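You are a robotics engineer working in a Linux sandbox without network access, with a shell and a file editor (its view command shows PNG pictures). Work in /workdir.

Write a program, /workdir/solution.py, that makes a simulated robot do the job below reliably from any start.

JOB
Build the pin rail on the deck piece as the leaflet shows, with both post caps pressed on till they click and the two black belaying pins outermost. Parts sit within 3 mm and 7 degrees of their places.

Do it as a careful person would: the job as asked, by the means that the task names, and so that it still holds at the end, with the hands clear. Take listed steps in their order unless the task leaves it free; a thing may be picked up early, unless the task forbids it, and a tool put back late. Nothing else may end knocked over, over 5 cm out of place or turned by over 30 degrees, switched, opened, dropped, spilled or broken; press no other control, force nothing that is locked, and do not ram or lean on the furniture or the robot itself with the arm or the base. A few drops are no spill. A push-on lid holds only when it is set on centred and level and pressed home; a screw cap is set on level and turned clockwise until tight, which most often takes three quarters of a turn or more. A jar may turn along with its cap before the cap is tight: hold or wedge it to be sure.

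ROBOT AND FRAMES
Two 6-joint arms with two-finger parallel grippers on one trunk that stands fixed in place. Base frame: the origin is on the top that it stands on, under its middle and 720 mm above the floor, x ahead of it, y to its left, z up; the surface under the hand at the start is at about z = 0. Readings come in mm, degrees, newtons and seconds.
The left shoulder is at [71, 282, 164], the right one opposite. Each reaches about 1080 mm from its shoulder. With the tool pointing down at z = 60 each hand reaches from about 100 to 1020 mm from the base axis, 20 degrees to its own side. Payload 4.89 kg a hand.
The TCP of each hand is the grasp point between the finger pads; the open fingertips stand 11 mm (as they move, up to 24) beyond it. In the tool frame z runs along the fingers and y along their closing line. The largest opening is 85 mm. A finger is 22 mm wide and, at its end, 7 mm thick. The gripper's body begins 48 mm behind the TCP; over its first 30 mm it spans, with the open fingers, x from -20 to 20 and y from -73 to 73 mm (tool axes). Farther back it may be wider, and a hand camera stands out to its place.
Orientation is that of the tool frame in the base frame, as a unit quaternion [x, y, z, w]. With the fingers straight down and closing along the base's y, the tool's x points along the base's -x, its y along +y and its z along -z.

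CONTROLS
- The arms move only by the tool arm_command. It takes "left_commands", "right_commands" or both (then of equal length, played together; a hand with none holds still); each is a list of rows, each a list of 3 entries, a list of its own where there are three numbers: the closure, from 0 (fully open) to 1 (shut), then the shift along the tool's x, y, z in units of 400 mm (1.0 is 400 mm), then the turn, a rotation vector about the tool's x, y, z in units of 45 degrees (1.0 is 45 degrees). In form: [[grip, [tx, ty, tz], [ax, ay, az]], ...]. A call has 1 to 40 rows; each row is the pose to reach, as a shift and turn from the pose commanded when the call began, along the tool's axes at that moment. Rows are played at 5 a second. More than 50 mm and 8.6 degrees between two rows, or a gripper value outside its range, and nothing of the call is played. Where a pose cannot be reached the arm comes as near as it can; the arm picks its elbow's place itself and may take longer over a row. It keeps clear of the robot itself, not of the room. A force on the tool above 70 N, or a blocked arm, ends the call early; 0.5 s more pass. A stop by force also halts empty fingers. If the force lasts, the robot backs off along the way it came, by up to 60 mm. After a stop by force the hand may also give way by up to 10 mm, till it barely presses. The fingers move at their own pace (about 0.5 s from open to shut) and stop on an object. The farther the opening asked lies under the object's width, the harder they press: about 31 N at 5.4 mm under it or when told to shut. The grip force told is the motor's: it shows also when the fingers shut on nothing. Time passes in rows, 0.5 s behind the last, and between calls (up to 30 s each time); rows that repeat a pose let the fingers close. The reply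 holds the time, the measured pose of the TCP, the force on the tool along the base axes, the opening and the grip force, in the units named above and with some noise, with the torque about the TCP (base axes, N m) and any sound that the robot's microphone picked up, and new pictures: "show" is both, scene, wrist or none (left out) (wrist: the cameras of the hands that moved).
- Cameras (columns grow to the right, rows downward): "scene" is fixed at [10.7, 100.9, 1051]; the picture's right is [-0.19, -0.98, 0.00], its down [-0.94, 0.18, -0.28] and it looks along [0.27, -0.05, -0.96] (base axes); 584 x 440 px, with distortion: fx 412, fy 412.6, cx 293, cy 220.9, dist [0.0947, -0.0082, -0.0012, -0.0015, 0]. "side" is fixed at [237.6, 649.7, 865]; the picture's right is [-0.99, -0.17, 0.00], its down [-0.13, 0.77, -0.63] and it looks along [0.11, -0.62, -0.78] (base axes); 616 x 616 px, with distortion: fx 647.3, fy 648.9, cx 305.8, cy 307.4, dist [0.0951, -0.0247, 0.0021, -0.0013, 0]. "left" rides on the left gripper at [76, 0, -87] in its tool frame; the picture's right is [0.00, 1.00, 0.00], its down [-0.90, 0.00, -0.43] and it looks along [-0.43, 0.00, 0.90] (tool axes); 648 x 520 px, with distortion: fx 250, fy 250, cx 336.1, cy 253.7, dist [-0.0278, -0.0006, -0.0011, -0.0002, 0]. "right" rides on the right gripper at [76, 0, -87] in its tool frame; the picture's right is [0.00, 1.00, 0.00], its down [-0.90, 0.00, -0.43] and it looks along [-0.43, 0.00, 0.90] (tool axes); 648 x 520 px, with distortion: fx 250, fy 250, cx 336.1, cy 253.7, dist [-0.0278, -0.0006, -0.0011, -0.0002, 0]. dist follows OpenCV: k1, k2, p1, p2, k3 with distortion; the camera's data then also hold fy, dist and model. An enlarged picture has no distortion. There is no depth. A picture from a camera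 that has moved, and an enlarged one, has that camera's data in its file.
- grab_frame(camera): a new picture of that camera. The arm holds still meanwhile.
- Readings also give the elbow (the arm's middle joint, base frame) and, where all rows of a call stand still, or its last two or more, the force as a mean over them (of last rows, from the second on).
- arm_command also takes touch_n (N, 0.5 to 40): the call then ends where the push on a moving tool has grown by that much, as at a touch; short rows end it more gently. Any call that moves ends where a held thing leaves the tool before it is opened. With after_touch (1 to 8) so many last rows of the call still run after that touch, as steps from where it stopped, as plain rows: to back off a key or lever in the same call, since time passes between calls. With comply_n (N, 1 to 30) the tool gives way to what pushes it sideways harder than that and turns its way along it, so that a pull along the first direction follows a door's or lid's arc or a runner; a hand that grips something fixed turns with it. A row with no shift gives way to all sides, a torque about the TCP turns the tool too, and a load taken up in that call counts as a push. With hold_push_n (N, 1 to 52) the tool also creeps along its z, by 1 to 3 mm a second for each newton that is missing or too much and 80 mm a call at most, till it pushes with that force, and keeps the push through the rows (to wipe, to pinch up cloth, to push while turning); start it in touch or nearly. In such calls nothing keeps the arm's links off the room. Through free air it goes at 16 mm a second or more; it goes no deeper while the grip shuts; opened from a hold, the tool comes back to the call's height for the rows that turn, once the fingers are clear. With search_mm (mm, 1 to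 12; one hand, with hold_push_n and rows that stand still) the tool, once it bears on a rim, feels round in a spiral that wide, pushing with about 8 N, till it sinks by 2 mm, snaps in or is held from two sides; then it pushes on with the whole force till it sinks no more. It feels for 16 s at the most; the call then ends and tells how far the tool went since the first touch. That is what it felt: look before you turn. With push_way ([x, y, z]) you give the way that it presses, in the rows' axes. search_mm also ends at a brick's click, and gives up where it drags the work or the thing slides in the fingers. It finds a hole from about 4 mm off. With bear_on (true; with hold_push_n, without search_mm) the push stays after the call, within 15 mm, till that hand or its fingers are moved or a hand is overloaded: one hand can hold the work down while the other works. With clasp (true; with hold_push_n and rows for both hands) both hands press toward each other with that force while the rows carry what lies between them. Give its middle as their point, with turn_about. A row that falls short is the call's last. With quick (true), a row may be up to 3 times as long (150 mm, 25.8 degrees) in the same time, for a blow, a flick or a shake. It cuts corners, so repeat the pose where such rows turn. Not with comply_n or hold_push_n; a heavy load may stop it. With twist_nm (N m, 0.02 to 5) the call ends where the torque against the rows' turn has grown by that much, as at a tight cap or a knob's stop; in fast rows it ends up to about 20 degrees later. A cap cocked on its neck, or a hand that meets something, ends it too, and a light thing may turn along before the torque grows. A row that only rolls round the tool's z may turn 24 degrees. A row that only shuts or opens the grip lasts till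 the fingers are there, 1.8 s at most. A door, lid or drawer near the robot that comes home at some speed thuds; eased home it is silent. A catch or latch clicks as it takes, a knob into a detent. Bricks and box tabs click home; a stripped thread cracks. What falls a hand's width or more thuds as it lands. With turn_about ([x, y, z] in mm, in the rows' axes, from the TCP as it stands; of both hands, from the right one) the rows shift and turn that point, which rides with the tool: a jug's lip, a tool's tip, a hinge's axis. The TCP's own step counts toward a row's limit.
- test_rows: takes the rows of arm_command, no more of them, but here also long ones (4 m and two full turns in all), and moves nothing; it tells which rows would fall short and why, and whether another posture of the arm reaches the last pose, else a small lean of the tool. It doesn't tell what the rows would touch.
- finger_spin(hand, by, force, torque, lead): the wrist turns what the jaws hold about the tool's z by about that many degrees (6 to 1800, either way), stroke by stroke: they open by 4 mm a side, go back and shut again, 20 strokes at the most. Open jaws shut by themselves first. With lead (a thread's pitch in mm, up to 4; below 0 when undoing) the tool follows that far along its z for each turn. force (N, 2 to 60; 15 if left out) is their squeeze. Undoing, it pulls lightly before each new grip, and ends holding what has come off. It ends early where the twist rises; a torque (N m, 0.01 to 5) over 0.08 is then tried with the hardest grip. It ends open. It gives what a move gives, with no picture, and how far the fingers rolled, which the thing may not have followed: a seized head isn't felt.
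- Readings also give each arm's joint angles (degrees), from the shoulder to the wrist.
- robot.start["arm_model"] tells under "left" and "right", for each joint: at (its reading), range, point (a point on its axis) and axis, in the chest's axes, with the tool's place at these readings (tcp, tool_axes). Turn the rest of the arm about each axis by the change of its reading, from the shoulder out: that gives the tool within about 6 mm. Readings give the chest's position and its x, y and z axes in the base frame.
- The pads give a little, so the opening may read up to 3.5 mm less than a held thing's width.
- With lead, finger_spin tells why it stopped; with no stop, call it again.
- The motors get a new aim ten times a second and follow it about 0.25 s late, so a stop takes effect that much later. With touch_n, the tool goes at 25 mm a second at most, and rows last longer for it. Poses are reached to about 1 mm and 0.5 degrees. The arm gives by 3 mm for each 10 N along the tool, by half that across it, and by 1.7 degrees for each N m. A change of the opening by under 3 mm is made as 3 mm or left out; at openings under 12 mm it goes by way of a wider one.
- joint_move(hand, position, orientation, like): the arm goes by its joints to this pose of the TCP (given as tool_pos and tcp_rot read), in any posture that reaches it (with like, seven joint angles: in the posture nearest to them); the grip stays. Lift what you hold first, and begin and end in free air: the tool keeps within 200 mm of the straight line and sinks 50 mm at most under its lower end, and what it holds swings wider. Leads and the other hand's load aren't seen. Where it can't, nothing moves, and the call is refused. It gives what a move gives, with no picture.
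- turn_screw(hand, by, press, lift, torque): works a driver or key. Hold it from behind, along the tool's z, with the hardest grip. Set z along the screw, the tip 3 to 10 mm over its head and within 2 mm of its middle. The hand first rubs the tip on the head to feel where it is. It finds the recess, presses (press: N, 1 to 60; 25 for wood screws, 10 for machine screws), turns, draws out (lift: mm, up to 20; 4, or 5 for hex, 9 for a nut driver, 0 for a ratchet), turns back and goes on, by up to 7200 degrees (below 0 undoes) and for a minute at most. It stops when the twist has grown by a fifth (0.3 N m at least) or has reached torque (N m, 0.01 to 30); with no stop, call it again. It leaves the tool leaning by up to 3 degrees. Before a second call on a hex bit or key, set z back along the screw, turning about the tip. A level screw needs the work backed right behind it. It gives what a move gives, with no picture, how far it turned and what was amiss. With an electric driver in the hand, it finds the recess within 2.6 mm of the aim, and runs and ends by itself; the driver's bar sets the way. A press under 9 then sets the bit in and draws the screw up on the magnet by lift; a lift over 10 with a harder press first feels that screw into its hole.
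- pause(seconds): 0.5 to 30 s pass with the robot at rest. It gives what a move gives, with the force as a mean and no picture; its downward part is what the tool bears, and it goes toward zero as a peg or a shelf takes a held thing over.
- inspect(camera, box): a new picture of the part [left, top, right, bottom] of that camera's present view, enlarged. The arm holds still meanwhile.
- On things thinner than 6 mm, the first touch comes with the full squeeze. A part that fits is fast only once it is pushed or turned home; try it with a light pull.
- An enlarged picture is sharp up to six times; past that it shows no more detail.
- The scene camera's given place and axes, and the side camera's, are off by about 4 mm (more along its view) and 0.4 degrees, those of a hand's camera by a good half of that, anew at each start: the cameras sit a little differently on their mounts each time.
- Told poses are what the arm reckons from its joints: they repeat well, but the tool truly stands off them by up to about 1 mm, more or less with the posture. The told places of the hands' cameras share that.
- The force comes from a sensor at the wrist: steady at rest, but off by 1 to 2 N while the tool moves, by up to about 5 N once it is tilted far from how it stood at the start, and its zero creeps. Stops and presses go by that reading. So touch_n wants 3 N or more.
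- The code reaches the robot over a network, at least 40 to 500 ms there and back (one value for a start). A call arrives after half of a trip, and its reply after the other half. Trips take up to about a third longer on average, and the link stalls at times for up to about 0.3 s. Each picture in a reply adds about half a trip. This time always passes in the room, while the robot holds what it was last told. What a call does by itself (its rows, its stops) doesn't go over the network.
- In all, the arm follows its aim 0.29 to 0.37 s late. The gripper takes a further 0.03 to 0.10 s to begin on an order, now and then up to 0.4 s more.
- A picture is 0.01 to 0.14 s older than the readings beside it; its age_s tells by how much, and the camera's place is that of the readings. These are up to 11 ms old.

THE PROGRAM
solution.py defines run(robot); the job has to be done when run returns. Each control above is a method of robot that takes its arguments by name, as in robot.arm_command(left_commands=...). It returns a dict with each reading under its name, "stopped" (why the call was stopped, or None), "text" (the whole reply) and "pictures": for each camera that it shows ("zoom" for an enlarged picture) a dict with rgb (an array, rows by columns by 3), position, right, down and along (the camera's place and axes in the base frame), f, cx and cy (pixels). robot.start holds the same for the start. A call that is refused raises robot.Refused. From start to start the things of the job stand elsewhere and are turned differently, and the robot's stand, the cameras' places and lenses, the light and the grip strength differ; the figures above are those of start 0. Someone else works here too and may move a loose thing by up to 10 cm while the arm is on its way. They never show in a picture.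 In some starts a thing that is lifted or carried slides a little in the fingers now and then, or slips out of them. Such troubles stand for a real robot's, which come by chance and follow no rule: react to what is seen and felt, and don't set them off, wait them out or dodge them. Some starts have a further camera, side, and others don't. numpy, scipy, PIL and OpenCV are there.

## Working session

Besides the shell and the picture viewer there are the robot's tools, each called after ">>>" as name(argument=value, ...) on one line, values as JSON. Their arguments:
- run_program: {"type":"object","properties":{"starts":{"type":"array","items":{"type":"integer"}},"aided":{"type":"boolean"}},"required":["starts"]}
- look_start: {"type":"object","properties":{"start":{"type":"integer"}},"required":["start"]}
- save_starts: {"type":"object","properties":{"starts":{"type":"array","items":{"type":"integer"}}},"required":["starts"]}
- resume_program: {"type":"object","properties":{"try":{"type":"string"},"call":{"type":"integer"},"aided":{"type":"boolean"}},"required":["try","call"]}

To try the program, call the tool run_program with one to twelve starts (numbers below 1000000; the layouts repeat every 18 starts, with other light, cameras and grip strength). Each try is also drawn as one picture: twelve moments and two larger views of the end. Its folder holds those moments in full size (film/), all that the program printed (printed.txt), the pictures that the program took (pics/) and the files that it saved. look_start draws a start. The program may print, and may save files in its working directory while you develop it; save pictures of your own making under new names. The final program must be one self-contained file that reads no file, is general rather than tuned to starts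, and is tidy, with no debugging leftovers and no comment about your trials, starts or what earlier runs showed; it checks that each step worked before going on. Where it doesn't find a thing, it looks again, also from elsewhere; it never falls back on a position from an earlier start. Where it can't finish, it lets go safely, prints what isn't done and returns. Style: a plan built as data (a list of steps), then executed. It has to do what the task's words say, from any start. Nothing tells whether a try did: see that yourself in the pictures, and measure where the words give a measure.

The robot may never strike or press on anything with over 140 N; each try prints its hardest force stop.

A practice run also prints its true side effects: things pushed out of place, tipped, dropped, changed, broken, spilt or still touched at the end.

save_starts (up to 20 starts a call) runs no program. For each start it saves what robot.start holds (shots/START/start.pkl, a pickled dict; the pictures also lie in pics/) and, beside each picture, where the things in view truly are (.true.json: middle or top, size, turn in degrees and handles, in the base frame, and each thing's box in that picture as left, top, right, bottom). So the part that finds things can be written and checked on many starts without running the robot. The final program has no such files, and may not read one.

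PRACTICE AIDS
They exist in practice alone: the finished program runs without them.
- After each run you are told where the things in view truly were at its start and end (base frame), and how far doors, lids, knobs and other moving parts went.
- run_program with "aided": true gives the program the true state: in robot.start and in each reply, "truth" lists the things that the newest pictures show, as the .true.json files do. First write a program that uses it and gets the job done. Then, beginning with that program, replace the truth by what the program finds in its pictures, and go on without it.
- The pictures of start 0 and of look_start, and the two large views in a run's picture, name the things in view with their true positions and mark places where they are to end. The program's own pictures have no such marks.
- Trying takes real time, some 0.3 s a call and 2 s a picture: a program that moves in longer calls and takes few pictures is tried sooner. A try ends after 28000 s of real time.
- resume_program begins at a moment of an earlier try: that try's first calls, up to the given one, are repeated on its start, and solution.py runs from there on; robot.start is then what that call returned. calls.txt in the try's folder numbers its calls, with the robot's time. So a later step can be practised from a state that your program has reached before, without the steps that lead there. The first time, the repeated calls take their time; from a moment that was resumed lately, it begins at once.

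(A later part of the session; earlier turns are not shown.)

>>> run_program(starts=[0,1,3,4,5,6,7,14], aided=true)

```text
start 0: the program ran to its end; ended at 295 s after 180 calls; force stops 0; side effects: none; picture: runs/013_start0/film.png
truly, at the start (base frame, mm): bitt post middle [390.0, 175.0, 60.0], turned -90.0 degrees; bitt post middle [390.0, 230.0, 60.0], turned -90.0 degrees; pin rail middle [199.0, 226.0, 13.0], turned -105.0 degrees; iron belaying pin middle [395.0, -230.0, 40.0], turned -90.0 degrees; wooden belaying pin middle [395.0, -175.0, 40.0], turned -90.0 degrees; wooden belaying pin middle [330.0, -175.0, 40.0], turned -90.0 degrees; wooden belaying pin middle [330.0, -230.0, 40.0], turned -90.0 degrees; wooden belaying pin middle [265.0, -230.0, 40.0], turned -90.0 degrees; iron belaying pin middle [265.0, -175.0, 40.0], turned -90.0 degrees; post cap middle [313.0, 272.0, 12.0], turned -152.0 degrees; post cap middle [450.0, 243.0, 21.0], turned 130.0 degrees; pin rail leaflet middle [593.0, 20.0, 133.0], turned -90.0 degrees; deck piece middle [330.0, 0.0, 22.0], turned -90.0 degrees; pin rail board middle [340.0, 0.0, 16.0], turned -90.0 degrees
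truly, at the end (base frame, mm): bitt post middle [330.0, -104.0, 71.0], turned -90.0 degrees; bitt post middle [330.0, 104.0, 71.0], turned -90.0 degrees; pin rail middle [199.0, 226.0, 13.0], turned -105.0 degrees; iron belaying pin middle [395.0, -230.0, 40.0], turned -90.0 degrees; wooden belaying pin middle [395.0, -175.0, 40.0], turned -90.0 degrees; wooden belaying pin middle [330.0, -175.0, 40.0], turned -90.0 degrees; wooden belaying pin middle [330.0, -230.0, 40.0], turned -90.0 degrees; wooden belaying pin middle [265.0, -230.0, 40.0], turned -90.0 degrees; iron belaying pin middle [265.0, -175.0, 40.0], turned -90.0 degrees; post cap middle [313.0, 272.0, 12.0], turned -152.0 degrees; post cap middle [450.0, 243.0, 21.0], turned 130.0 degrees
Trouble with 'lay the rail': the rail lies where no hand can take it
Trouble with 'lay the rail': the rail lies where no hand can take it
Trouble with 'lay the rail': the rail lies where no hand can take it
Trouble with 'lay the rail': the rail lies where no hand can take it
Trouble with 'lay the rail': the rail lies where no hand can take it
Trouble with 'lay the rail': the rail lies where no hand can take it
Trouble with 'lay the rail': the rail lies where no hand can take it
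Trouble with 'lay the rail': the rail lies where no hand can take it
Trouble with 'lay the rail': the rail lies where no hand can take it
Trouble with 'lay the rail': the rail lies where no hand can take it
Trouble with 'lay the rail': the rail lies where no hand can take it
Trouble with 'lay the rail': the rail lies where no hand can take it
Trouble with 'lay the rail': the rail lies where no hand can take it
Trouble with 'lay the rail': the rail lies where no hand can take it
Trouble with 'lay the rail': the rail lies where no hand can take it
Not done: lay the rail, set the right cap, set the left cap, press the right cap, press the left cap, set a black pin in hole 1, set a wooden pin in hole 2, set a wooden pin in hole 3, set a wooden pin in hole 4, set a wooden pin in hole 5, set a black pin in hole 6

start 1: the program ran to its end; ended at 1067 s after 579 calls; force stops 0; side effects: none; picture: runs/013_start1/film.png
truly, at the start (base frame, mm): bitt post middle [390.0, 125.0, 60.0], turned -90.0 degrees; bitt post middle [390.0, 180.0, 60.0], turned -90.0 degrees; pin rail middle [243.0, -50.0, 16.0], turned -90.0 degrees; iron belaying pin middle [395.0, -280.0, 40.0], turned -90.0 degrees; wooden belaying pin middle [395.0, -225.0, 40.0], turned -90.0 degrees; wooden belaying pin middle [330.0, -225.0, 40.0], turned -90.0 degrees; wooden belaying pin middle [330.0, -280.0, 40.0], turned -90.0 degrees; wooden belaying pin middle [265.0, -280.0, 40.0], turned -90.0 degrees; iron belaying pin middle [265.0, -225.0, 40.0], turned -90.0 degrees; post cap middle [432.0, 176.0, 21.0], turned 145.0 degrees; post cap middle [256.0, 125.0, 21.0], turned 5.0 degrees; pin rail leaflet middle [593.0, -31.0, 133.0], turned -87.0 degrees; deck piece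 middle [330.0, -50.0, 22.0], turned -90.0 degrees; pin rail board middle [340.0, -50.0, 16.0], turned -90.0 degrees
truly, at the end (base frame, mm): bitt post middle [331.0, -154.0, 71.0], turned -90.0 degrees; bitt post middle [331.0, 54.0, 71.0], turned -90.0 degrees; pin rail middle [331.0, -51.0, 107.0], turned 90.0 degrees; iron belaying pin middle [394.0, -280.0, 40.0], turned -92.0 degrees; wooden belaying pin middle [331.0, -65.0, 113.0], turned -150.0 degrees; wooden belaying pin middle [331.0, -93.0, 113.0], turned -149.0 degrees; wooden belaying pin middle [331.0, -8.0, 113.0], turned -64.0 degrees; wooden belaying pin middle [331.0, -37.0, 113.0], turned -150.0 degrees; iron belaying pin middle [331.0, -120.0, 113.0], turned -150.0 degrees; post cap middle [331.0, -154.0, 126.0], turned 146.0 degrees; post cap middle [331.0, 54.0, 126.0], turned -2.0 degrees; pin rail leaflet middle [593.0, -31.0, 133.0], turned -87.0 degrees
Trouble with 'set the left cap': the cap is not to be seen where it was
Trouble with 'set a black pin in hole 6': the left hand finds no free way
Trouble with 'set a black pin in hole 6': the left hand finds no free way
Trouble with 'set a black pin in hole 6': the left hand finds no free way
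Trouble with 'set a black pin in hole 6': the left hand finds no free way
Trouble with 'set a black pin in hole 6': the left hand finds no free way
Trouble with 'set a black pin in hole 6': the left hand finds no free way
Trouble with 'set a black pin in hole 6': the left hand finds no free way
Trouble with 'set a black pin in hole 6': the left hand finds no free way
Trouble with 'set a black pin in hole 6': the left hand finds no free way
Trouble with 'set a black pin in hole 6': the left hand finds no free way
Trouble with 'set a black pin in hole 6': the left hand finds no free way
Trouble with 'set a black pin in hole 6': the left hand finds no free way
Trouble with 'set a black pin in hole 6': the left hand finds no free way
Trouble with 'set a black pin in hole 6': the left hand finds no free way
Trouble with 'set a black pin in hole 6': the left hand finds no free way
Not done: set a black pin in hole 6

start 3: the program ran to its end; ended at 814 s after 419 calls; force stops 0; side effects: none; picture: runs/013_start3/film.png
truly, at the start (base frame, mm): bitt post middle [290.0, 175.0, 60.0], turned -90.0 degrees; bitt post middle [290.0, 230.0, 60.0], turned -90.0 degrees; pin rail middle [141.0, 90.0, 16.0], turned 88.0 degrees; iron belaying pin middle [295.0, -230.0, 40.0], turned -90.0 degrees; wooden belaying pin middle [295.0, -175.0, 40.0], turned -90.0 degrees; wooden belaying pin middle [230.0, -175.0, 40.0], turned -90.0 degrees; wooden belaying pin middle [230.0, -230.0, 40.0], turned -90.0 degrees; wooden belaying pin middle [165.0, -230.0, 40.0], turned -90.0 degrees; iron belaying pin middle [165.0, -175.0, 40.0], turned -90.0 degrees; post cap middle [225.0, 190.0, 21.0], turned 137.0 degrees; post cap middle [251.0, 274.0, 12.0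], turned -141.0 degrees; pin rail leaflet middle [531.0, -27.0, 133.0], turned -91.0 degrees; deck piece middle [230.0, 0.0, 22.0], turned -90.0 degrees; pin rail board middle [240.0, 0.0, 16.0], turned -90.0 degrees
truly, at the end (base frame, mm): bitt post middle [230.0, -104.0, 71.0], turned -90.0 degrees; bitt post middle [230.0, 104.0, 71.0], turned -90.0 degrees; pin rail middle [230.0, 0.0, 107.0], turned 90.0 degrees; iron belaying pin middle [231.0, 70.0, 113.0], turned -30.0 degrees; wooden belaying pin middle [230.0, 42.0, 113.0], turned -73.0 degrees; wooden belaying pin middle [230.0, -42.0, 113.0], turned -150.0 degrees; wooden belaying pin middle [231.0, -14.0, 113.0], turned 0.0 degrees; wooden belaying pin middle [230.0, 14.0, 113.0], turned 0.0 degrees; iron belaying pin middle [230.0, -70.0, 113.0], turned -30.0 degrees; post cap middle [230.0, -104.0, 126.0], turned 136.0 degrees; post cap middle [230.0, 104.0, 126.0], turned 131.0 degrees; pin rail leaflet middle [531.0, -27.0, 133.0], turned -91.0 degrees
Trouble with 'lay the rail': the rail slipped out of the fingers
Trouble with 'set a wooden pin in hole 2': the hand has no room to seat the wooden pin as it is held
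Trouble with 'set a wooden pin in hole 5': the wooden pin lies where no hand can take it
The pin rail is built.

start 4: the program ran to its end; ended at 541 s after 327 calls; force stops 0; side effects: none; picture: runs/013_start4/film.png
truly, at the start (base frame, mm): bitt post middle [390.0, 175.0, 60.0], turned -90.0 degrees; bitt post middle [390.0, 230.0, 60.0], turned -90.0 degrees; pin rail middle [202.0, 36.0, 15.0], turned 120.0 degrees; iron belaying pin middle [395.0, -230.0, 40.0], turned -90.0 degrees; wooden belaying pin middle [395.0, -175.0, 40.0], turned -90.0 degrees; wooden belaying pin middle [330.0, -175.0, 40.0], turned -90.0 degrees; wooden belaying pin middle [330.0, -230.0, 40.0], turned -90.0 degrees; wooden belaying pin middle [265.0, -230.0, 40.0], turned -90.0 degrees; iron belaying pin middle [265.0, -175.0, 40.0], turned -90.0 degrees; post cap middle [344.0, 274.0, 12.0], turned -67.0 degrees; post cap middle [337.0, 228.0, 21.0], turned 99.0 degrees; pin rail leaflet middle [613.0, -18.0, 133.0], turned -87.0 degrees; deck piece middle [330.0, 0.0, 22.0], turned -90.0 degrees
truly, at the end (base frame, mm): bitt post middle [330.0, -104.0, 71.0], turned -90.0 degrees; bitt post middle [330.0, 104.0, 71.0], turned -180.0 degrees; pin rail middle [331.0, -1.0, 107.0], turned -90.0 degrees; iron belaying pin middle [331.0, 69.0, 113.0], turned -150.0 degrees; wooden belaying pin middle [331.0, 13.0, 113.0], turned -150.0 degrees; wooden belaying pin middle [331.0, -43.0, 113.0], turned -148.0 degrees; wooden belaying pin middle [331.0, 42.0, 113.0], turned -30.0 degrees; wooden belaying pin middle [331.0, -14.0, 113.0], turned -30.0 degrees; iron belaying pin middle [331.0, -71.0, 113.0], turned -149.0 degrees; post cap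 middle [330.0, 104.0, 126.0], turned -157.0 degrees; post cap middle [330.0, -104.0, 126.0], turned 99.0 degrees; pin rail leaflet middle [613.0, -18.0, 133.0], turned -87.0 degrees
Trouble with 'set the right post': the post slipped out of the fingers
Trouble with 'set the left post': the post slipped out of the fingers
The pin rail is built.

start 5: the program ran to its end; ended at 1652 s after 831 calls; force stops 0; side effects: bitts pin5 does not stay where it was left; picture: runs/013_start5/film.png
truly, at the start (base frame, mm): bitt post middle [390.0, 125.0, 60.0], turned -90.0 degrees; bitt post middle [390.0, 180.0, 60.0], turned -90.0 degrees; pin rail middle [211.0, -44.0, 16.0], turned 117.0 degrees; iron belaying pin middle [395.0, -280.0, 40.0], turned -90.0 degrees; wooden belaying pin middle [395.0, -225.0, 40.0], turned -90.0 degrees; wooden belaying pin middle [330.0, -225.0, 40.0], turned -90.0 degrees; wooden belaying pin middle [330.0, -280.0, 40.0], turned -90.0 degrees; wooden belaying pin middle [265.0, -280.0, 40.0], turned -90.0 degrees; iron belaying pin middle [265.0, -225.0, 40.0], turned -90.0 degrees; post cap middle [184.0, 201.0, 9.0], turned -102.0 degrees; post cap middle [258.0, 189.0, 21.0], turned -34.0 degrees; pin rail leaflet middle [593.0, -44.0, 133.0], turned -87.0 degrees; deck piece middle [330.0, -50.0, 22.0], turned -90.0 degrees; pin rail board middle [340.0, -50.0, 16.0], turned -90.0 degrees
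truly, at the end (base frame, mm): bitt post middle [331.0, -153.0, 71.0], turned -90.0 degrees; bitt post middle [330.0, 55.0, 72.0], turned -90.0 degrees; pin rail middle [329.0, -49.0, 108.0], turned -90.0 degrees; iron belaying pin middle [406.0, -133.0, 15.0], turned -45.0 degrees; wooden belaying pin middle [329.0, -90.0, 113.0], turned 135.0 degrees; wooden belaying pin middle [329.0, -63.0, 114.0], turned 19.0 degrees; wooden belaying pin middle [285.0, 151.0, 15.0], turned 104.0 degrees; wooden belaying pin middle [329.0, -6.0, 114.0], turned -165.0 degrees; iron belaying pin middle [329.0, 22.0, 114.0], turned 105.0 degrees; post cap middle [399.0, 11.0, 18.0], turned 78.0 degrees; post cap middle [297.0, -192.0, 21.0], turned 9.0 degrees; pin rail leaflet middle [597.0, -44.0, 133.0], turned -87.0 degrees
Trouble with 'set the left cap': the right arm did not arrive (None)
Trouble with 'set the left cap': the right arm did not arrive (None)
Trouble with 'set the left cap': the right arm did not arrive (None)
Trouble with 'set the left cap': the cap could not be reached: the fingers touched something
Trouble with 'set the left cap': the cap does not come to lie handily
Trouble with 'set a black pin in hole 6': the black pin is not to be made out in the fingers
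Trouble with 'set a black pin in hole 6': the black pin is not to be seen where it was
Trouble with 'set a wooden pin in hole 5': the wooden pin has left its seat
Trouble with 'set a wooden pin in hole 5': no loose wooden pin is to be seen
Trouble with 'set a wooden pin in hole 5': no loose wooden pin is to be seen
Trouble with 'set a wooden pin in hole 5': the wooden pin lies where no hand can take it
Trouble with 'set a wooden pin in hole 5': the wooden pin lies where no hand can take it
Trouble with 'set a wooden pin in hole 5': the wooden pin lies where no hand can take it
Trouble with 'set the right cap': the cap has left its seat
Trouble with 'set the left cap': the cap has left its seat
Trouble with 'set a black pin in hole 1': the black pin has left its seat
Trouble with 'set a wooden pin in hole 4': the wooden pin has left its seat
Not done: set the right cap, set the left cap, press the right cap, press the left cap, set a black pin in hole 1, set a wooden pin in hole 4, set a wooden pin in hole 5

start 6: the program ran to its end; ended at 2352 s after 1179 calls; force stops 0; side effects: none; picture: runs/013_start6/film.png
truly, at the start (base frame, mm): bitt post middle [390.0, 175.0, 60.0], turned -90.0 degrees; bitt post middle [390.0, 230.0, 60.0], turned -90.0 degrees; pin rail middle [306.0, -268.0, 13.0], turned 180.0 degrees; iron belaying pin middle [395.0, -230.0, 40.0], turned -90.0 degrees; wooden belaying pin middle [395.0, -175.0, 40.0], turned -90.0 degrees; wooden belaying pin middle [330.0, -175.0, 40.0], turned -90.0 degrees; wooden belaying pin middle [330.0, -230.0, 40.0], turned -90.0 degrees; wooden belaying pin middle [265.0, -230.0, 40.0], turned -90.0 degrees; iron belaying pin middle [265.0, -175.0, 40.0], turned -90.0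 degrees; post cap middle [485.0, 255.0, 10.0], turned -97.0 degrees; post cap middle [344.0, 253.0, 21.0], turned -45.0 degrees; pin rail leaflet middle [605.0, -24.0, 133.0], turned -97.0 degrees; deck piece middle [330.0, 0.0, 22.0], turned -90.0 degrees; pin rail board middle [340.0, 0.0, 16.0], turned -90.0 degrees
truly, at the end (base frame, mm): bitt post middle [330.0, -104.0, 71.0], turned -90.0 degrees; bitt post middle [330.0, 104.0, 71.0], turned -90.0 degrees; pin rail middle [331.0, -1.0, 107.0], turned -90.0 degrees; iron belaying pin middle [331.0, 69.0, 113.0], turned -30.0 degrees; wooden belaying pin middle [331.0, -15.0, 113.0], turned -150.0 degrees; wooden belaying pin middle [331.0, -43.0, 113.0], turned -29.0 degrees; wooden belaying pin middle [331.0, 41.0, 113.0], turned -30.0 degrees; wooden belaying pin middle [331.0, 13.0, 113.0], turned -150.0 degrees; iron belaying pin middle [330.0, -71.0, 113.0], turned -150.0 degrees; post cap middle [330.0, 104.0, 126.0], turned -101.0 degrees; post cap middle [330.0, -104.0, 126.0], turned -47.0 degrees; pin rail leaflet middle [605.0, -24.0, 133.0], turned -97.0 degrees
Trouble with 'lay the rail': the rail lies where no hand can take it
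Trouble with 'lay the rail': no loose rail is to be seen
Trouble with 'lay the rail': the rail lies where no hand can take it
Trouble with 'lay the rail': no loose rail is to be seen
Trouble with 'lay the rail': no loose rail is to be seen
Trouble with 'lay the rail': the rail lies where no hand can take it
Trouble with 'lay the rail': the rail lies where no hand can take it
Trouble with 'lay the rail': no loose rail is to be seen
Trouble with 'lay the rail': the rail lies where no hand can take it
Trouble with 'lay the rail': no loose rail is to be seen
Trouble with 'lay the rail': the rail lies where no hand can take it
The pin rail is built.

start 7: the program ran to its end; ended at 430 s after 207 calls; force stops 0; side effects: none; picture: runs/013_start7/film.png
truly, at the start (base frame, mm): bitt post middle [390.0, 275.0, 60.0], turned -90.0 degrees; bitt post middle [390.0, 330.0, 60.0], turned -90.0 degrees; pin rail middle [247.0, 309.0, 16.0], turned 89.0 degrees; iron belaying pin middle [395.0, -130.0, 40.0], turned -90.0 degrees; wooden belaying pin middle [395.0, -75.0, 40.0], turned -90.0 degrees; wooden belaying pin middle [330.0, -75.0, 40.0], turned -90.0 degrees; wooden belaying pin middle [330.0, -130.0, 40.0], turned -90.0 degrees; wooden belaying pin middle [265.0, -130.0, 40.0], turned -90.0 degrees; iron belaying pin middle [265.0, -75.0, 40.0], turned -90.0 degrees; post cap middle [300.0, 275.0, 21.0], turned -90.0 degrees; post cap middle [307.0, 392.0, 9.0], turned -124.0 degrees; pin rail leaflet middle [612.0, 137.0, 133.0], turned -90.0 degrees; deck piece middle [330.0, 100.0, 22.0], turned -90.0 degrees; pin rail board middle [340.0, 100.0, 16.0], turned -90.0 degrees
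truly, at the end (base frame, mm): bitt post middle [498.0, 230.0, 11.0], turned -172.0 degrees; bitt post middle [330.0, -4.0, 71.0], turned -90.0 degrees; pin rail middle [247.0, 309.0, 16.0], turned 89.0 degrees; iron belaying pin middle [395.0, -130.0, 40.0], turned -90.0 degrees; wooden belaying pin middle [395.0, -75.0, 40.0], turned -90.0 degrees; wooden belaying pin middle [330.0, -75.0, 40.0], turned -90.0 degrees; wooden belaying pin middle [330.0, -130.0, 40.0], turned -90.0 degrees; wooden belaying pin middle [265.0, -130.0, 40.0], turned -90.0 degrees; iron belaying pin middle [265.0, -75.0, 40.0], turned -90.0 degrees; post cap middle [300.0, 275.0, 21.0], turned -90.0 degrees; post cap middle [307.0, 392.0, 9.0], turned -124.0 degrees; pin rail leaflet middle [612.0, 137.0, 133.0], turned -90.0 degrees
Trouble with 'set the right post': the post slipped out of the fingers
Trouble with 'set the left post': the post lies where no hand can take it
Trouble with 'set the left post': the post lies where no hand can take it
Trouble with 'set the left post': the post lies where no hand can take it
Trouble with 'set the left post': the post lies where no hand can take it
Trouble with 'set the left post': the post lies where no hand can take it
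Trouble with 'set the left post': the post lies where no hand can take it
Trouble with 'set the left post': the post lies where no hand can take it
Trouble with 'set the left post': the post lies where no hand can take it
Trouble with 'set the left post': the post lies where no hand can take it
Trouble with 'set the left post': the post lies where no hand can take it
Trouble with 'set the left post': the post lies where no hand can take it
Trouble with 'set the left post': the post lies where no hand can take it
Trouble with 'set the left post': the post lies where no hand can take it
Trouble with 'set the left post': the post lies where no hand can take it
Trouble with 'set the left post': the post lies where no hand can take it
Not done: set the left post, lay the rail, set the right cap, set the left cap, press the right cap, press the left cap, set a black pin in hole 1, set a wooden pin in hole 2, set a wooden pin in hole 3, set a wooden pin in hole 4, set a wooden pin in hole 5, set a black pin in hole 6

start 14: the program ran to its end; ended at 568 s after 291 calls; force stops 0; side effects: none; picture: runs/013_start14/film.png
truly, at the start (base frame, mm): bitt post middle [390.0, 275.0, 60.0], turned -90.0 degrees; bitt post middle [390.0, 330.0, 60.0], turned -90.0 degrees; pin rail middle [219.0, 134.0, 16.0], turned -73.0 degrees; iron belaying pin middle [395.0, -130.0, 40.0], turned -90.0 degrees; wooden belaying pin middle [395.0, -75.0, 40.0], turned -90.0 degrees; wooden belaying pin middle [330.0, -75.0, 40.0], turned -90.0 degrees; wooden belaying pin middle [330.0, -130.0, 40.0], turned -90.0 degrees; wooden belaying pin middle [265.0, -130.0, 40.0], turned -90.0 degrees; iron belaying pin middle [265.0, -75.0, 40.0], turned -90.0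 degrees; post cap middle [201.0, 334.0, 12.0], turned -120.0 degrees; post cap middle [277.0, 287.0, 21.0], turned -8.0 degrees; pin rail leaflet middle [622.0, -16.0, 133.0], turned -88.0 degrees; deck piece middle [330.0, 100.0, 22.0], turned -90.0 degrees; pin rail board middle [340.0, 100.0, 16.0], turned -90.0 degrees
truly, at the end (base frame, mm): bitt post middle [330.0, -4.0, 71.0], turned -90.0 degrees; bitt post middle [331.0, 204.0, 71.0], turned -90.0 degrees; pin rail middle [331.0, 99.0, 107.0], turned 90.0 degrees; iron belaying pin middle [331.0, 169.0, 113.0], turned -30.0 degrees; wooden belaying pin middle [331.0, 113.0, 113.0], turned -30.0 degrees; wooden belaying pin middle [331.0, 57.0, 113.0], turned -30.0 degrees; wooden belaying pin middle [331.0, 141.0, 113.0], turned -150.0 degrees; wooden belaying pin middle [331.0, 85.0, 113.0], turned 173.0 degrees; iron belaying pin middle [331.0, 29.0, 113.0], turned -163.0 degrees; post cap middle [331.0, 204.0, 126.0], turned -119.0 degrees; post cap middle [330.0, -4.0, 126.0], turned -13.0 degrees; pin rail leaflet middle [622.0, -16.0, 133.0], turned -88.0 degrees
The pin rail is built.
```

```bash
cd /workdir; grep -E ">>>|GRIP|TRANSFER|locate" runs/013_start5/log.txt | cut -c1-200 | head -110
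```

```text
[18 30s] locate rail [203. -30.  20.] 3.1s [210.3 -44.   15.5] [210.3 -44.   15.5] z[-0.45  0.89 -0.06] x[ 0.16  0.01 -0.99] q 0.99 fill 0.92 err [-0.7  0.  -0.5]
[24 44s] locate cap [186. 198.  20.] 0.7s [184.2 201.3   6.6] [195.5 198.1   9.6] z[-0.93  0.27 -0.25] x[ 0.23 -0.08 -0.97] q 0.90 fill 0.92 err [ 0.2  0.3 -2.4]
[30 53s] locate cap [256. 188.  20.] 0.6s [257.8 189.1  19.7] [257.8 189.1   7.5] z[ 0. -0.  1.] x[ 1.   -0.04 -0.  ] q 0.85 fill 0.99 err [-0.2  0.1 -1.3]
[32 53s] GRIP set the right post 0.1s left tool [389.3 124.9  88.8] z[ 0.  0. -1.] x[-1. -0. -0.] grip [-0.   0.  80.1] z[ 0.  0. -1.] x[-1.  0. -0.] 22 34
[51 92s] >>> Done: set the right post
[53 92s] GRIP set the left post 0.1s left tool [389.4 179.8  88.8] z[ 0.  0. -1.] x[-1. -0. -0.] grip [-0.   0.  80.1] z[ 0.  0. -1.] x[-1.  0. -0.] 22 42
[70 126s] >>> Done: set the left post
[72 126s] GRIP lay the rail 0.1s left tool [207.2 -44.2  35.1] z[ 0.16  0.01 -0.99] x[-0.45  0.89 -0.06] grip [-18.8   0.    0. ] z[ 1. -0. -0.] x[ 0. -0.  1.] 26 46
[91 173s] >>> Done: lay the rail
[93 173s] GRIP set the right cap 0.1s left tool [257.9 189.   35.2] z[-0.  0. -1.] x[-1.    0.04  0.  ] grip [-0.   0.  26.1] z[ 0.  0. -1.] x[-1.  0. -0.] 20 40
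[112 214s] >>> Done: set the right cap
[112 214s] GRIP set the left cap 0.2s None
[114 214s] TRANSFER set the left cap 4.8s left tool [190.2 199.8  31.5] z[-0.01 -0.01 -1.  ] x[-0.96  0.28  0.01] grip [-19.5   0.    0.8] z[ 0.97 -0.    0.26] x[-0.26  0.    0.97] 20 40 to [296.6 146
[133 261s] locate cap [285. 151.  19.] 0.6s [284.5 151.2  15.7] [296.2 147.8  14.7] z[-0.96  0.27  0.08] x[-0.08  0.01 -1.  ] q 0.79 fill 0.94 err [ 0.5  0.2 -3.3]
[138 268s] GRIP set the left cap 0.8s right tool [279.4 152.9  38. ] z[ 0.41 -0.13 -0.9 ] x[-0.87  0.24 -0.43] grip [-17.4   0.   19.1] z[ 0.87 -0.   -0.5 ] x[ 0.5  -0.    0.87] 20 40
[151 295s] >>> Trouble with 'set the left cap': the right arm did not arrive (None)
[163 320s] locate cap [284. 151.  19.] 0.8s [285.4 150.4  17.7] [297.  146.6  17.2] z[-0.95  0.31  0.04] x[-0.04  0.   -1.  ] q 0.76 fill 0.95 err [ 0.4 -0.6 -1.3]
[166 320s] GRIP set the left cap 0.6s right tool [279.6 152.5  37.2] z[ 0.44 -0.15 -0.89] x[-0.84  0.27 -0.46] grip [-17.4   0.   19.1] z[ 0.87 -0.   -0.5 ] x[ 0.5  -0.    0.87] 20 40
[175 344s] >>> Trouble with 'set the left cap': the right arm did not arrive (None)
[189 373s] locate cap [285. 151.  19.] 0.8s [285.7 150.8  17.8] [297.3 147.   17.3] z[-0.95  0.31  0.04] x[-0.04  0.01 -1.  ] q 0.73 fill 0.95 err [ 0.7 -0.2 -1.2]
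[192 373s] GRIP set the left cap 1.2s right tool [280.  152.8  37.3] z[ 0.44 -0.15 -0.89] x[-0.84  0.27 -0.46] grip [-17.4   0.   19.1] z[ 0.87 -0.   -0.5 ] x[ 0.5  -0.    0.87] 20 40
[201 398s] >>> Trouble with 'set the left cap': the right arm did not arrive (None)
[214 424s] locate cap [285. 151.  21.] 0.8s [285.5 150.6  17.1] [297.1 146.7  16.8] z[-0.95  0.32  0.03] x[-0.03 -0.   -1.  ] q 0.74 fill 0.94 err [ 0.5 -0.4 -1.9]
[216 424s] GRIP set the left cap 1.0s None
[218 424s] TRANSFER set the left cap 4.5s right tool [292.1 148.6  39.3] z[-0.03 -0.   -1.  ] x[-0.95  0.32  0.03] grip [-20.1   0.    6. ] z[ 1. -0. -0.] x[ 0. -0.  1.] 20 40 to [296.9 146.3  19. ] z
[236 472s] locate cap [285. 151.  19.] 0.7s [285.6 150.5  17.4] [297.1 146.4  17. ] z[-0.94  0.34  0.03] x[-0.05 -0.05 -1.  ] q 0.70 fill 0.94 err [ 0.6 -0.5 -1.6]
[238 472s] GRIP set the left cap 0.7s None
[242 472s] TRANSFER set the left cap 5.3s right tool [292.5 149.5  39.3] z[-0.05 -0.05 -1.  ] x[-0.94  0.34  0.03] grip [-20.1   0.    6. ] z[ 1. -0. -0.] x[ 0. -0.  1.] 20 40 to [296.8 146.1  19. ] z
[260 522s] locate cap [285. 150.  20.] 0.8s [285.5 149.8  17.6] [296.9 145.4  16.8] z[-0.93  0.36  0.06] x[-0.07 -0.01 -1.  ] q 0.69 fill 0.95 err [ 0.5 -0.2 -1.4]
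[263 522s] GRIP set the left cap 0.8s right tool [280.3 152.4  37.6] z[ 0.41 -0.19 -0.89] x[-0.84  0.3  -0.45] grip [-17.4   0.   19.1] z[ 0.87 -0.   -0.5 ] x[ 0.5  -0.    0.87] 20 40
[268 537s] >>> Trouble with 'set the left cap': the cap could not be reached: the fingers touched something
[275 550s] locate cap [285. 150.  20.] 0.8s [285.6 149.9  16.4] [297.1 145.7  16.2] z[-0.94  0.34  0.02] x[-0.04 -0.05 -1.  ] q 0.75 fill 0.95 err [ 0.6 -0.1 -2.6]
[277 550s] GRIP set the left cap 0.7s None
[282 550s] TRANSFER set the left cap 5.8s right tool [286.5 150.9  39.1] z[-0.04 -0.05 -1.  ] x[-0.34 -0.94  0.06] grip [-19.9   0.   12.2] z[ 1. -0.  0.] x[0. 1. 0.] 24 44 to [296.8 146.   19. ] z[-0
[301 605s] locate cap [285. 151.  19.] 0.8s [285.7 149.9  17.3] [297.  145.4  16.7] z[-0.93  0.36  0.05] x[-0.08 -0.06 -1.  ] q 0.67 fill 0.94 err [ 0.7 -0.1 -1.7]
[303 605s] GRIP set the left cap 0.7s None
[309 605s] TRANSFER set the left cap 5.6s right tool [287.2 151.1  39.4] z[-0.08 -0.06 -1.  ] x[ 0.36  0.93 -0.08] grip [-19.9   0.   12.2] z[ 1. -0.  0.] x[-0. -1.  0.] 24 44 to [296.7 145.8  19. ] z
[328 658s] locate cap [286. 151.  19.] 0.7s [286.8 151.5  17.4] [298.2 147.1  17.5] z[-0.93  0.36 -0.01] x[-0.02 -0.07 -1.  ] q 0.71 fill 0.94 err [ 0.8 -0.5 -1.6]
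[330 658s] GRIP set the left cap 1.1s None
[333 658s] TRANSFER set the left cap 4.9s right tool [294.2 150.1  38.5] z[-0.48  0.12 -0.87] x[-0.8   0.35  0.49] grip [-19.6   0.    4.6] z[ 0.87 -0.    0.5 ] x[-0.5   0.    0.87] 20 27 to [296.5 15
[347 702s] >>> Trouble with 'set the left cap': the cap does not come to lie handily
[357 720s] locate cap [285. 151.  19.] 0.7s [285.5 150.   17.6] [296.7 154.7  16.6] z[-0.92 -0.39  0.09] x[-0.07 -0.05 -1.  ] q 0.77 fill 0.95 err [ 0.5 -1.  -1.4]
[359 720s] GRIP set the left cap 0.4s right tool [280.4 148.3  38.1] z[ 0.4   0.15 -0.91] x[-0.83 -0.36 -0.42] grip [-17.4   0.   19.1] z[ 0.87 -0.   -0.5 ] x[ 0.5  -0.    0.87] 20 40
[381 771s] >>> Done: set the left cap
[391 791s] >>> Done: press the right cap
[401 810s] >>> Done: press the left cap
[403 810s] GRIP set a black pin in hole 1 0.1s right tool [ 394.4 -279.9   70.4] z[-0. -0. -1.] x[-1.  0.  0.] grip [-0.   0.  61.3] z[ 0.  0. -1.] x[-1.  0. -0.] 12 32
[456 918s] >>> Done: set a black pin in hole 1
[458 918s] GRIP set a wooden pin in hole 2 0.1s right tool [ 394.7 -224.9   70.3] z[-0. -0. -1.] x[-1.  0.  0.] grip [-0.   0.  61.3] z[ 0.  0. -1.] x[-1.  0. -0.] 12 32
[478 964s] >>> Done: set a wooden pin in hole 2
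[480 964s] GRIP set a wooden pin in hole 3 0.1s right tool [ 329.6 -225.    81.9] z[-0. -0. -1.] x[-1.  0.  0.] grip [-0.   0.  72.8] z[ 0.  0. -1.] x[-1.  0. -0.] 12 19
[501 1011s] >>> Done: set a wooden pin in hole 3
[503 1011s] GRIP set a wooden pin in hole 4 0.1s right tool [ 329.5 -280.    70.4] z[-0. -0. -1.] x[-1.  0.  0.] grip [-0.   0.  61.3] z[ 0.  0. -1.] x[-1.  0. -0.] 12 32
[523 1057s] >>> Done: set a wooden pin in hole 4
[525 1057s] GRIP set a wooden pin in hole 5 0.1s right tool [ 264.4 -280.1   70.5] z[-0. -0. -1.] x[-1.  0.  0.] grip [-0.   0.  61.3] z[ 0.  0. -1.] x[-1.  0. -0.] 12 32
[544 1101s] >>> Done: set a wooden pin in hole 5
[546 1101s] GRIP set a black pin in hole 6 0.1s right tool [ 264.3 -224.6   70.5] z[-0. -0. -1.] x[-1.  0.  0.] grip [-0.   0.  61.3] z[ 0.  0. -1.] x[-1.  0. -0.] 12 32
[567 1150s] >>> Trouble with 'set a black pin in hole 6': the black pin is not to be made out in the fingers
[582 1185s] locate black pin [ 265. -225.   38.] 0.7s [ 258.9 -231.2   26. ] [ 232.4 -228.9   11.2] z[ 0.87 -0.07  0.49] x[ 0.48  0.31 -0.82] q 0.67 fill 0.48 err [  2.9  -0.2 -11. ]
[584 1185s] GRIP set a black pin in hole 6 0.2s right tool [ 292.6 -235.9   50.7] z[-0.72  0.15 -0.68] x[-0.69 -0.28  0.67] grip [-5.4  0.  72.1] z[ 0.26  0.   -0.97] x[-0.97  0.   -0.26] 12 32
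[586 1191s] >>> Trouble with 'set a black pin in hole 6': the black pin is not to be seen where it was
[593 1204s] locate black pin [ 257. -227.   26.] 0.7s [ 256.  -231.    36.3] [ 225.6 -228.3   36.6] z[ 1.   -0.09 -0.01] x[ 0.    0.15 -0.99] q 0.97 fill 0.61 err [ 0.  -0.  -0.7]
[595 1204s] GRIP set a black pin in hole 6 0.2s right tool [ 287.7 -236.5   54.4] z[-0.49  0.17 -0.85] x[-0.86  0.    0.5 ] grip [-18.1   0.   62.4] z[ 0.87  0.   -0.5 ] x[-0.5   0.   -0.87] 12 32
[622 1262s] >>> Done: set a black pin in hole 6
[634 1283s] >>> Trouble with 'set a wooden pin in hole 5': the wooden pin has left its seat
[671 1345s] >>> Trouble with 'set a wooden pin in hole 5': no loose wooden pin is to be seen
[696 1388s] locate wooden pin [401.  12.  20.] 0.7s None
[709 1411s] >>> Trouble with 'set a wooden pin in hole 5': no loose wooden pin is to be seen
[722 1432s] locate wooden pin [ 297. -192.   20.] 0.6s None
[731 1444s] locate wooden pin [192. 251.  20.] 0.7s [196.2 254.4   4.7] [222.3 238.5   4.8] z[-0.85  0.52 -0.  ] x[-0.02 -0.04 -1.  ] q 0.84 fill 0.99 err [ 0.2  0.4 -1.3]
[731 1444s] GRIP set a wooden pin in hole 5 0.1s None
[736 1453s] TRANSFER set a wooden pin in hole 5 1.4s left tool [176.7 267.4  28.2] z[-0.24  0.1  -0.97] x[ 0.82 -0.51 -0.25] grip [-22.1   0.   53.8] z[0.97 0.   0.26] x[ 0.26  0.   -0.97] 12 32 to [3
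[761 1530s] locate wooden pin [285. 151.  15.] 0.7s [284.4 150.8  14.2] [314.1 157.8  13.9] z[-0.97 -0.23  0.01] x[ 0.05 -0.25 -0.97] q 0.98 fill 0.98 err [-0.6 -0.2 -0.8]
[761 1530s] GRIP set a wooden pin in hole 5 0.1s None
[770 1542s] TRANSFER set a wooden pin in hole 5 4.7s None
[770 1542s] >>> Trouble with 'set a wooden pin in hole 5': the wooden pin lies where no hand can take it
[777 1554s] locate wooden pin [284. 151.  15.] 0.7s [284.3 150.8  14.3] [314.  157.9  13.9] z[-0.97 -0.23  0.01] x[ 0.03 -0.19 -0.98] q 0.99 fill 0.98 err [-0.7 -0.2 -0.7]
[777 1554s] GRIP set a wooden pin in hole 5 0.1s None
[788 1566s] TRANSFER set a wooden pin in hole 5 4.7s None
[788 1566s] >>> Trouble with 'set a wooden pin in hole 5': the wooden pin lies where no hand can take it
[795 1579s] locate wooden pin [284. 151.  15.] 0.7s [284.5 150.9  14.4] [314.2 157.9  14. ] z[-0.97 -0.23  0.01] x[ 0.03 -0.16 -0.99] q 0.98 fill 0.98 err [-0.5 -0.1 -0.6]
[795 1579s] GRIP set a wooden pin in hole 5 0.1s None
[802 1590s] TRANSFER set a wooden pin in hole 5 4.4s None
[802 1590s] >>> Trouble with 'set a wooden pin in hole 5': the wooden pin lies where no hand can take it
[812 1609s] >>> Trouble with 'set the right cap': the cap has left its seat
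[818 1621s] >>> Trouble with 'set the left cap': the cap has left its seat
[824 1633s] >>> Trouble with 'set a black pin in hole 1': the black pin has left its seat
[830 1646s] >>> Trouble with 'set a wooden pin in hole 4': the wooden pin has left its seat
[831 1652s] >>> Not done: set the right cap, set the left cap, press the right cap, press the left cap, set a black pin in hole 1, set a wooden pin in hole 4, set a wooden pin in hole 5
```

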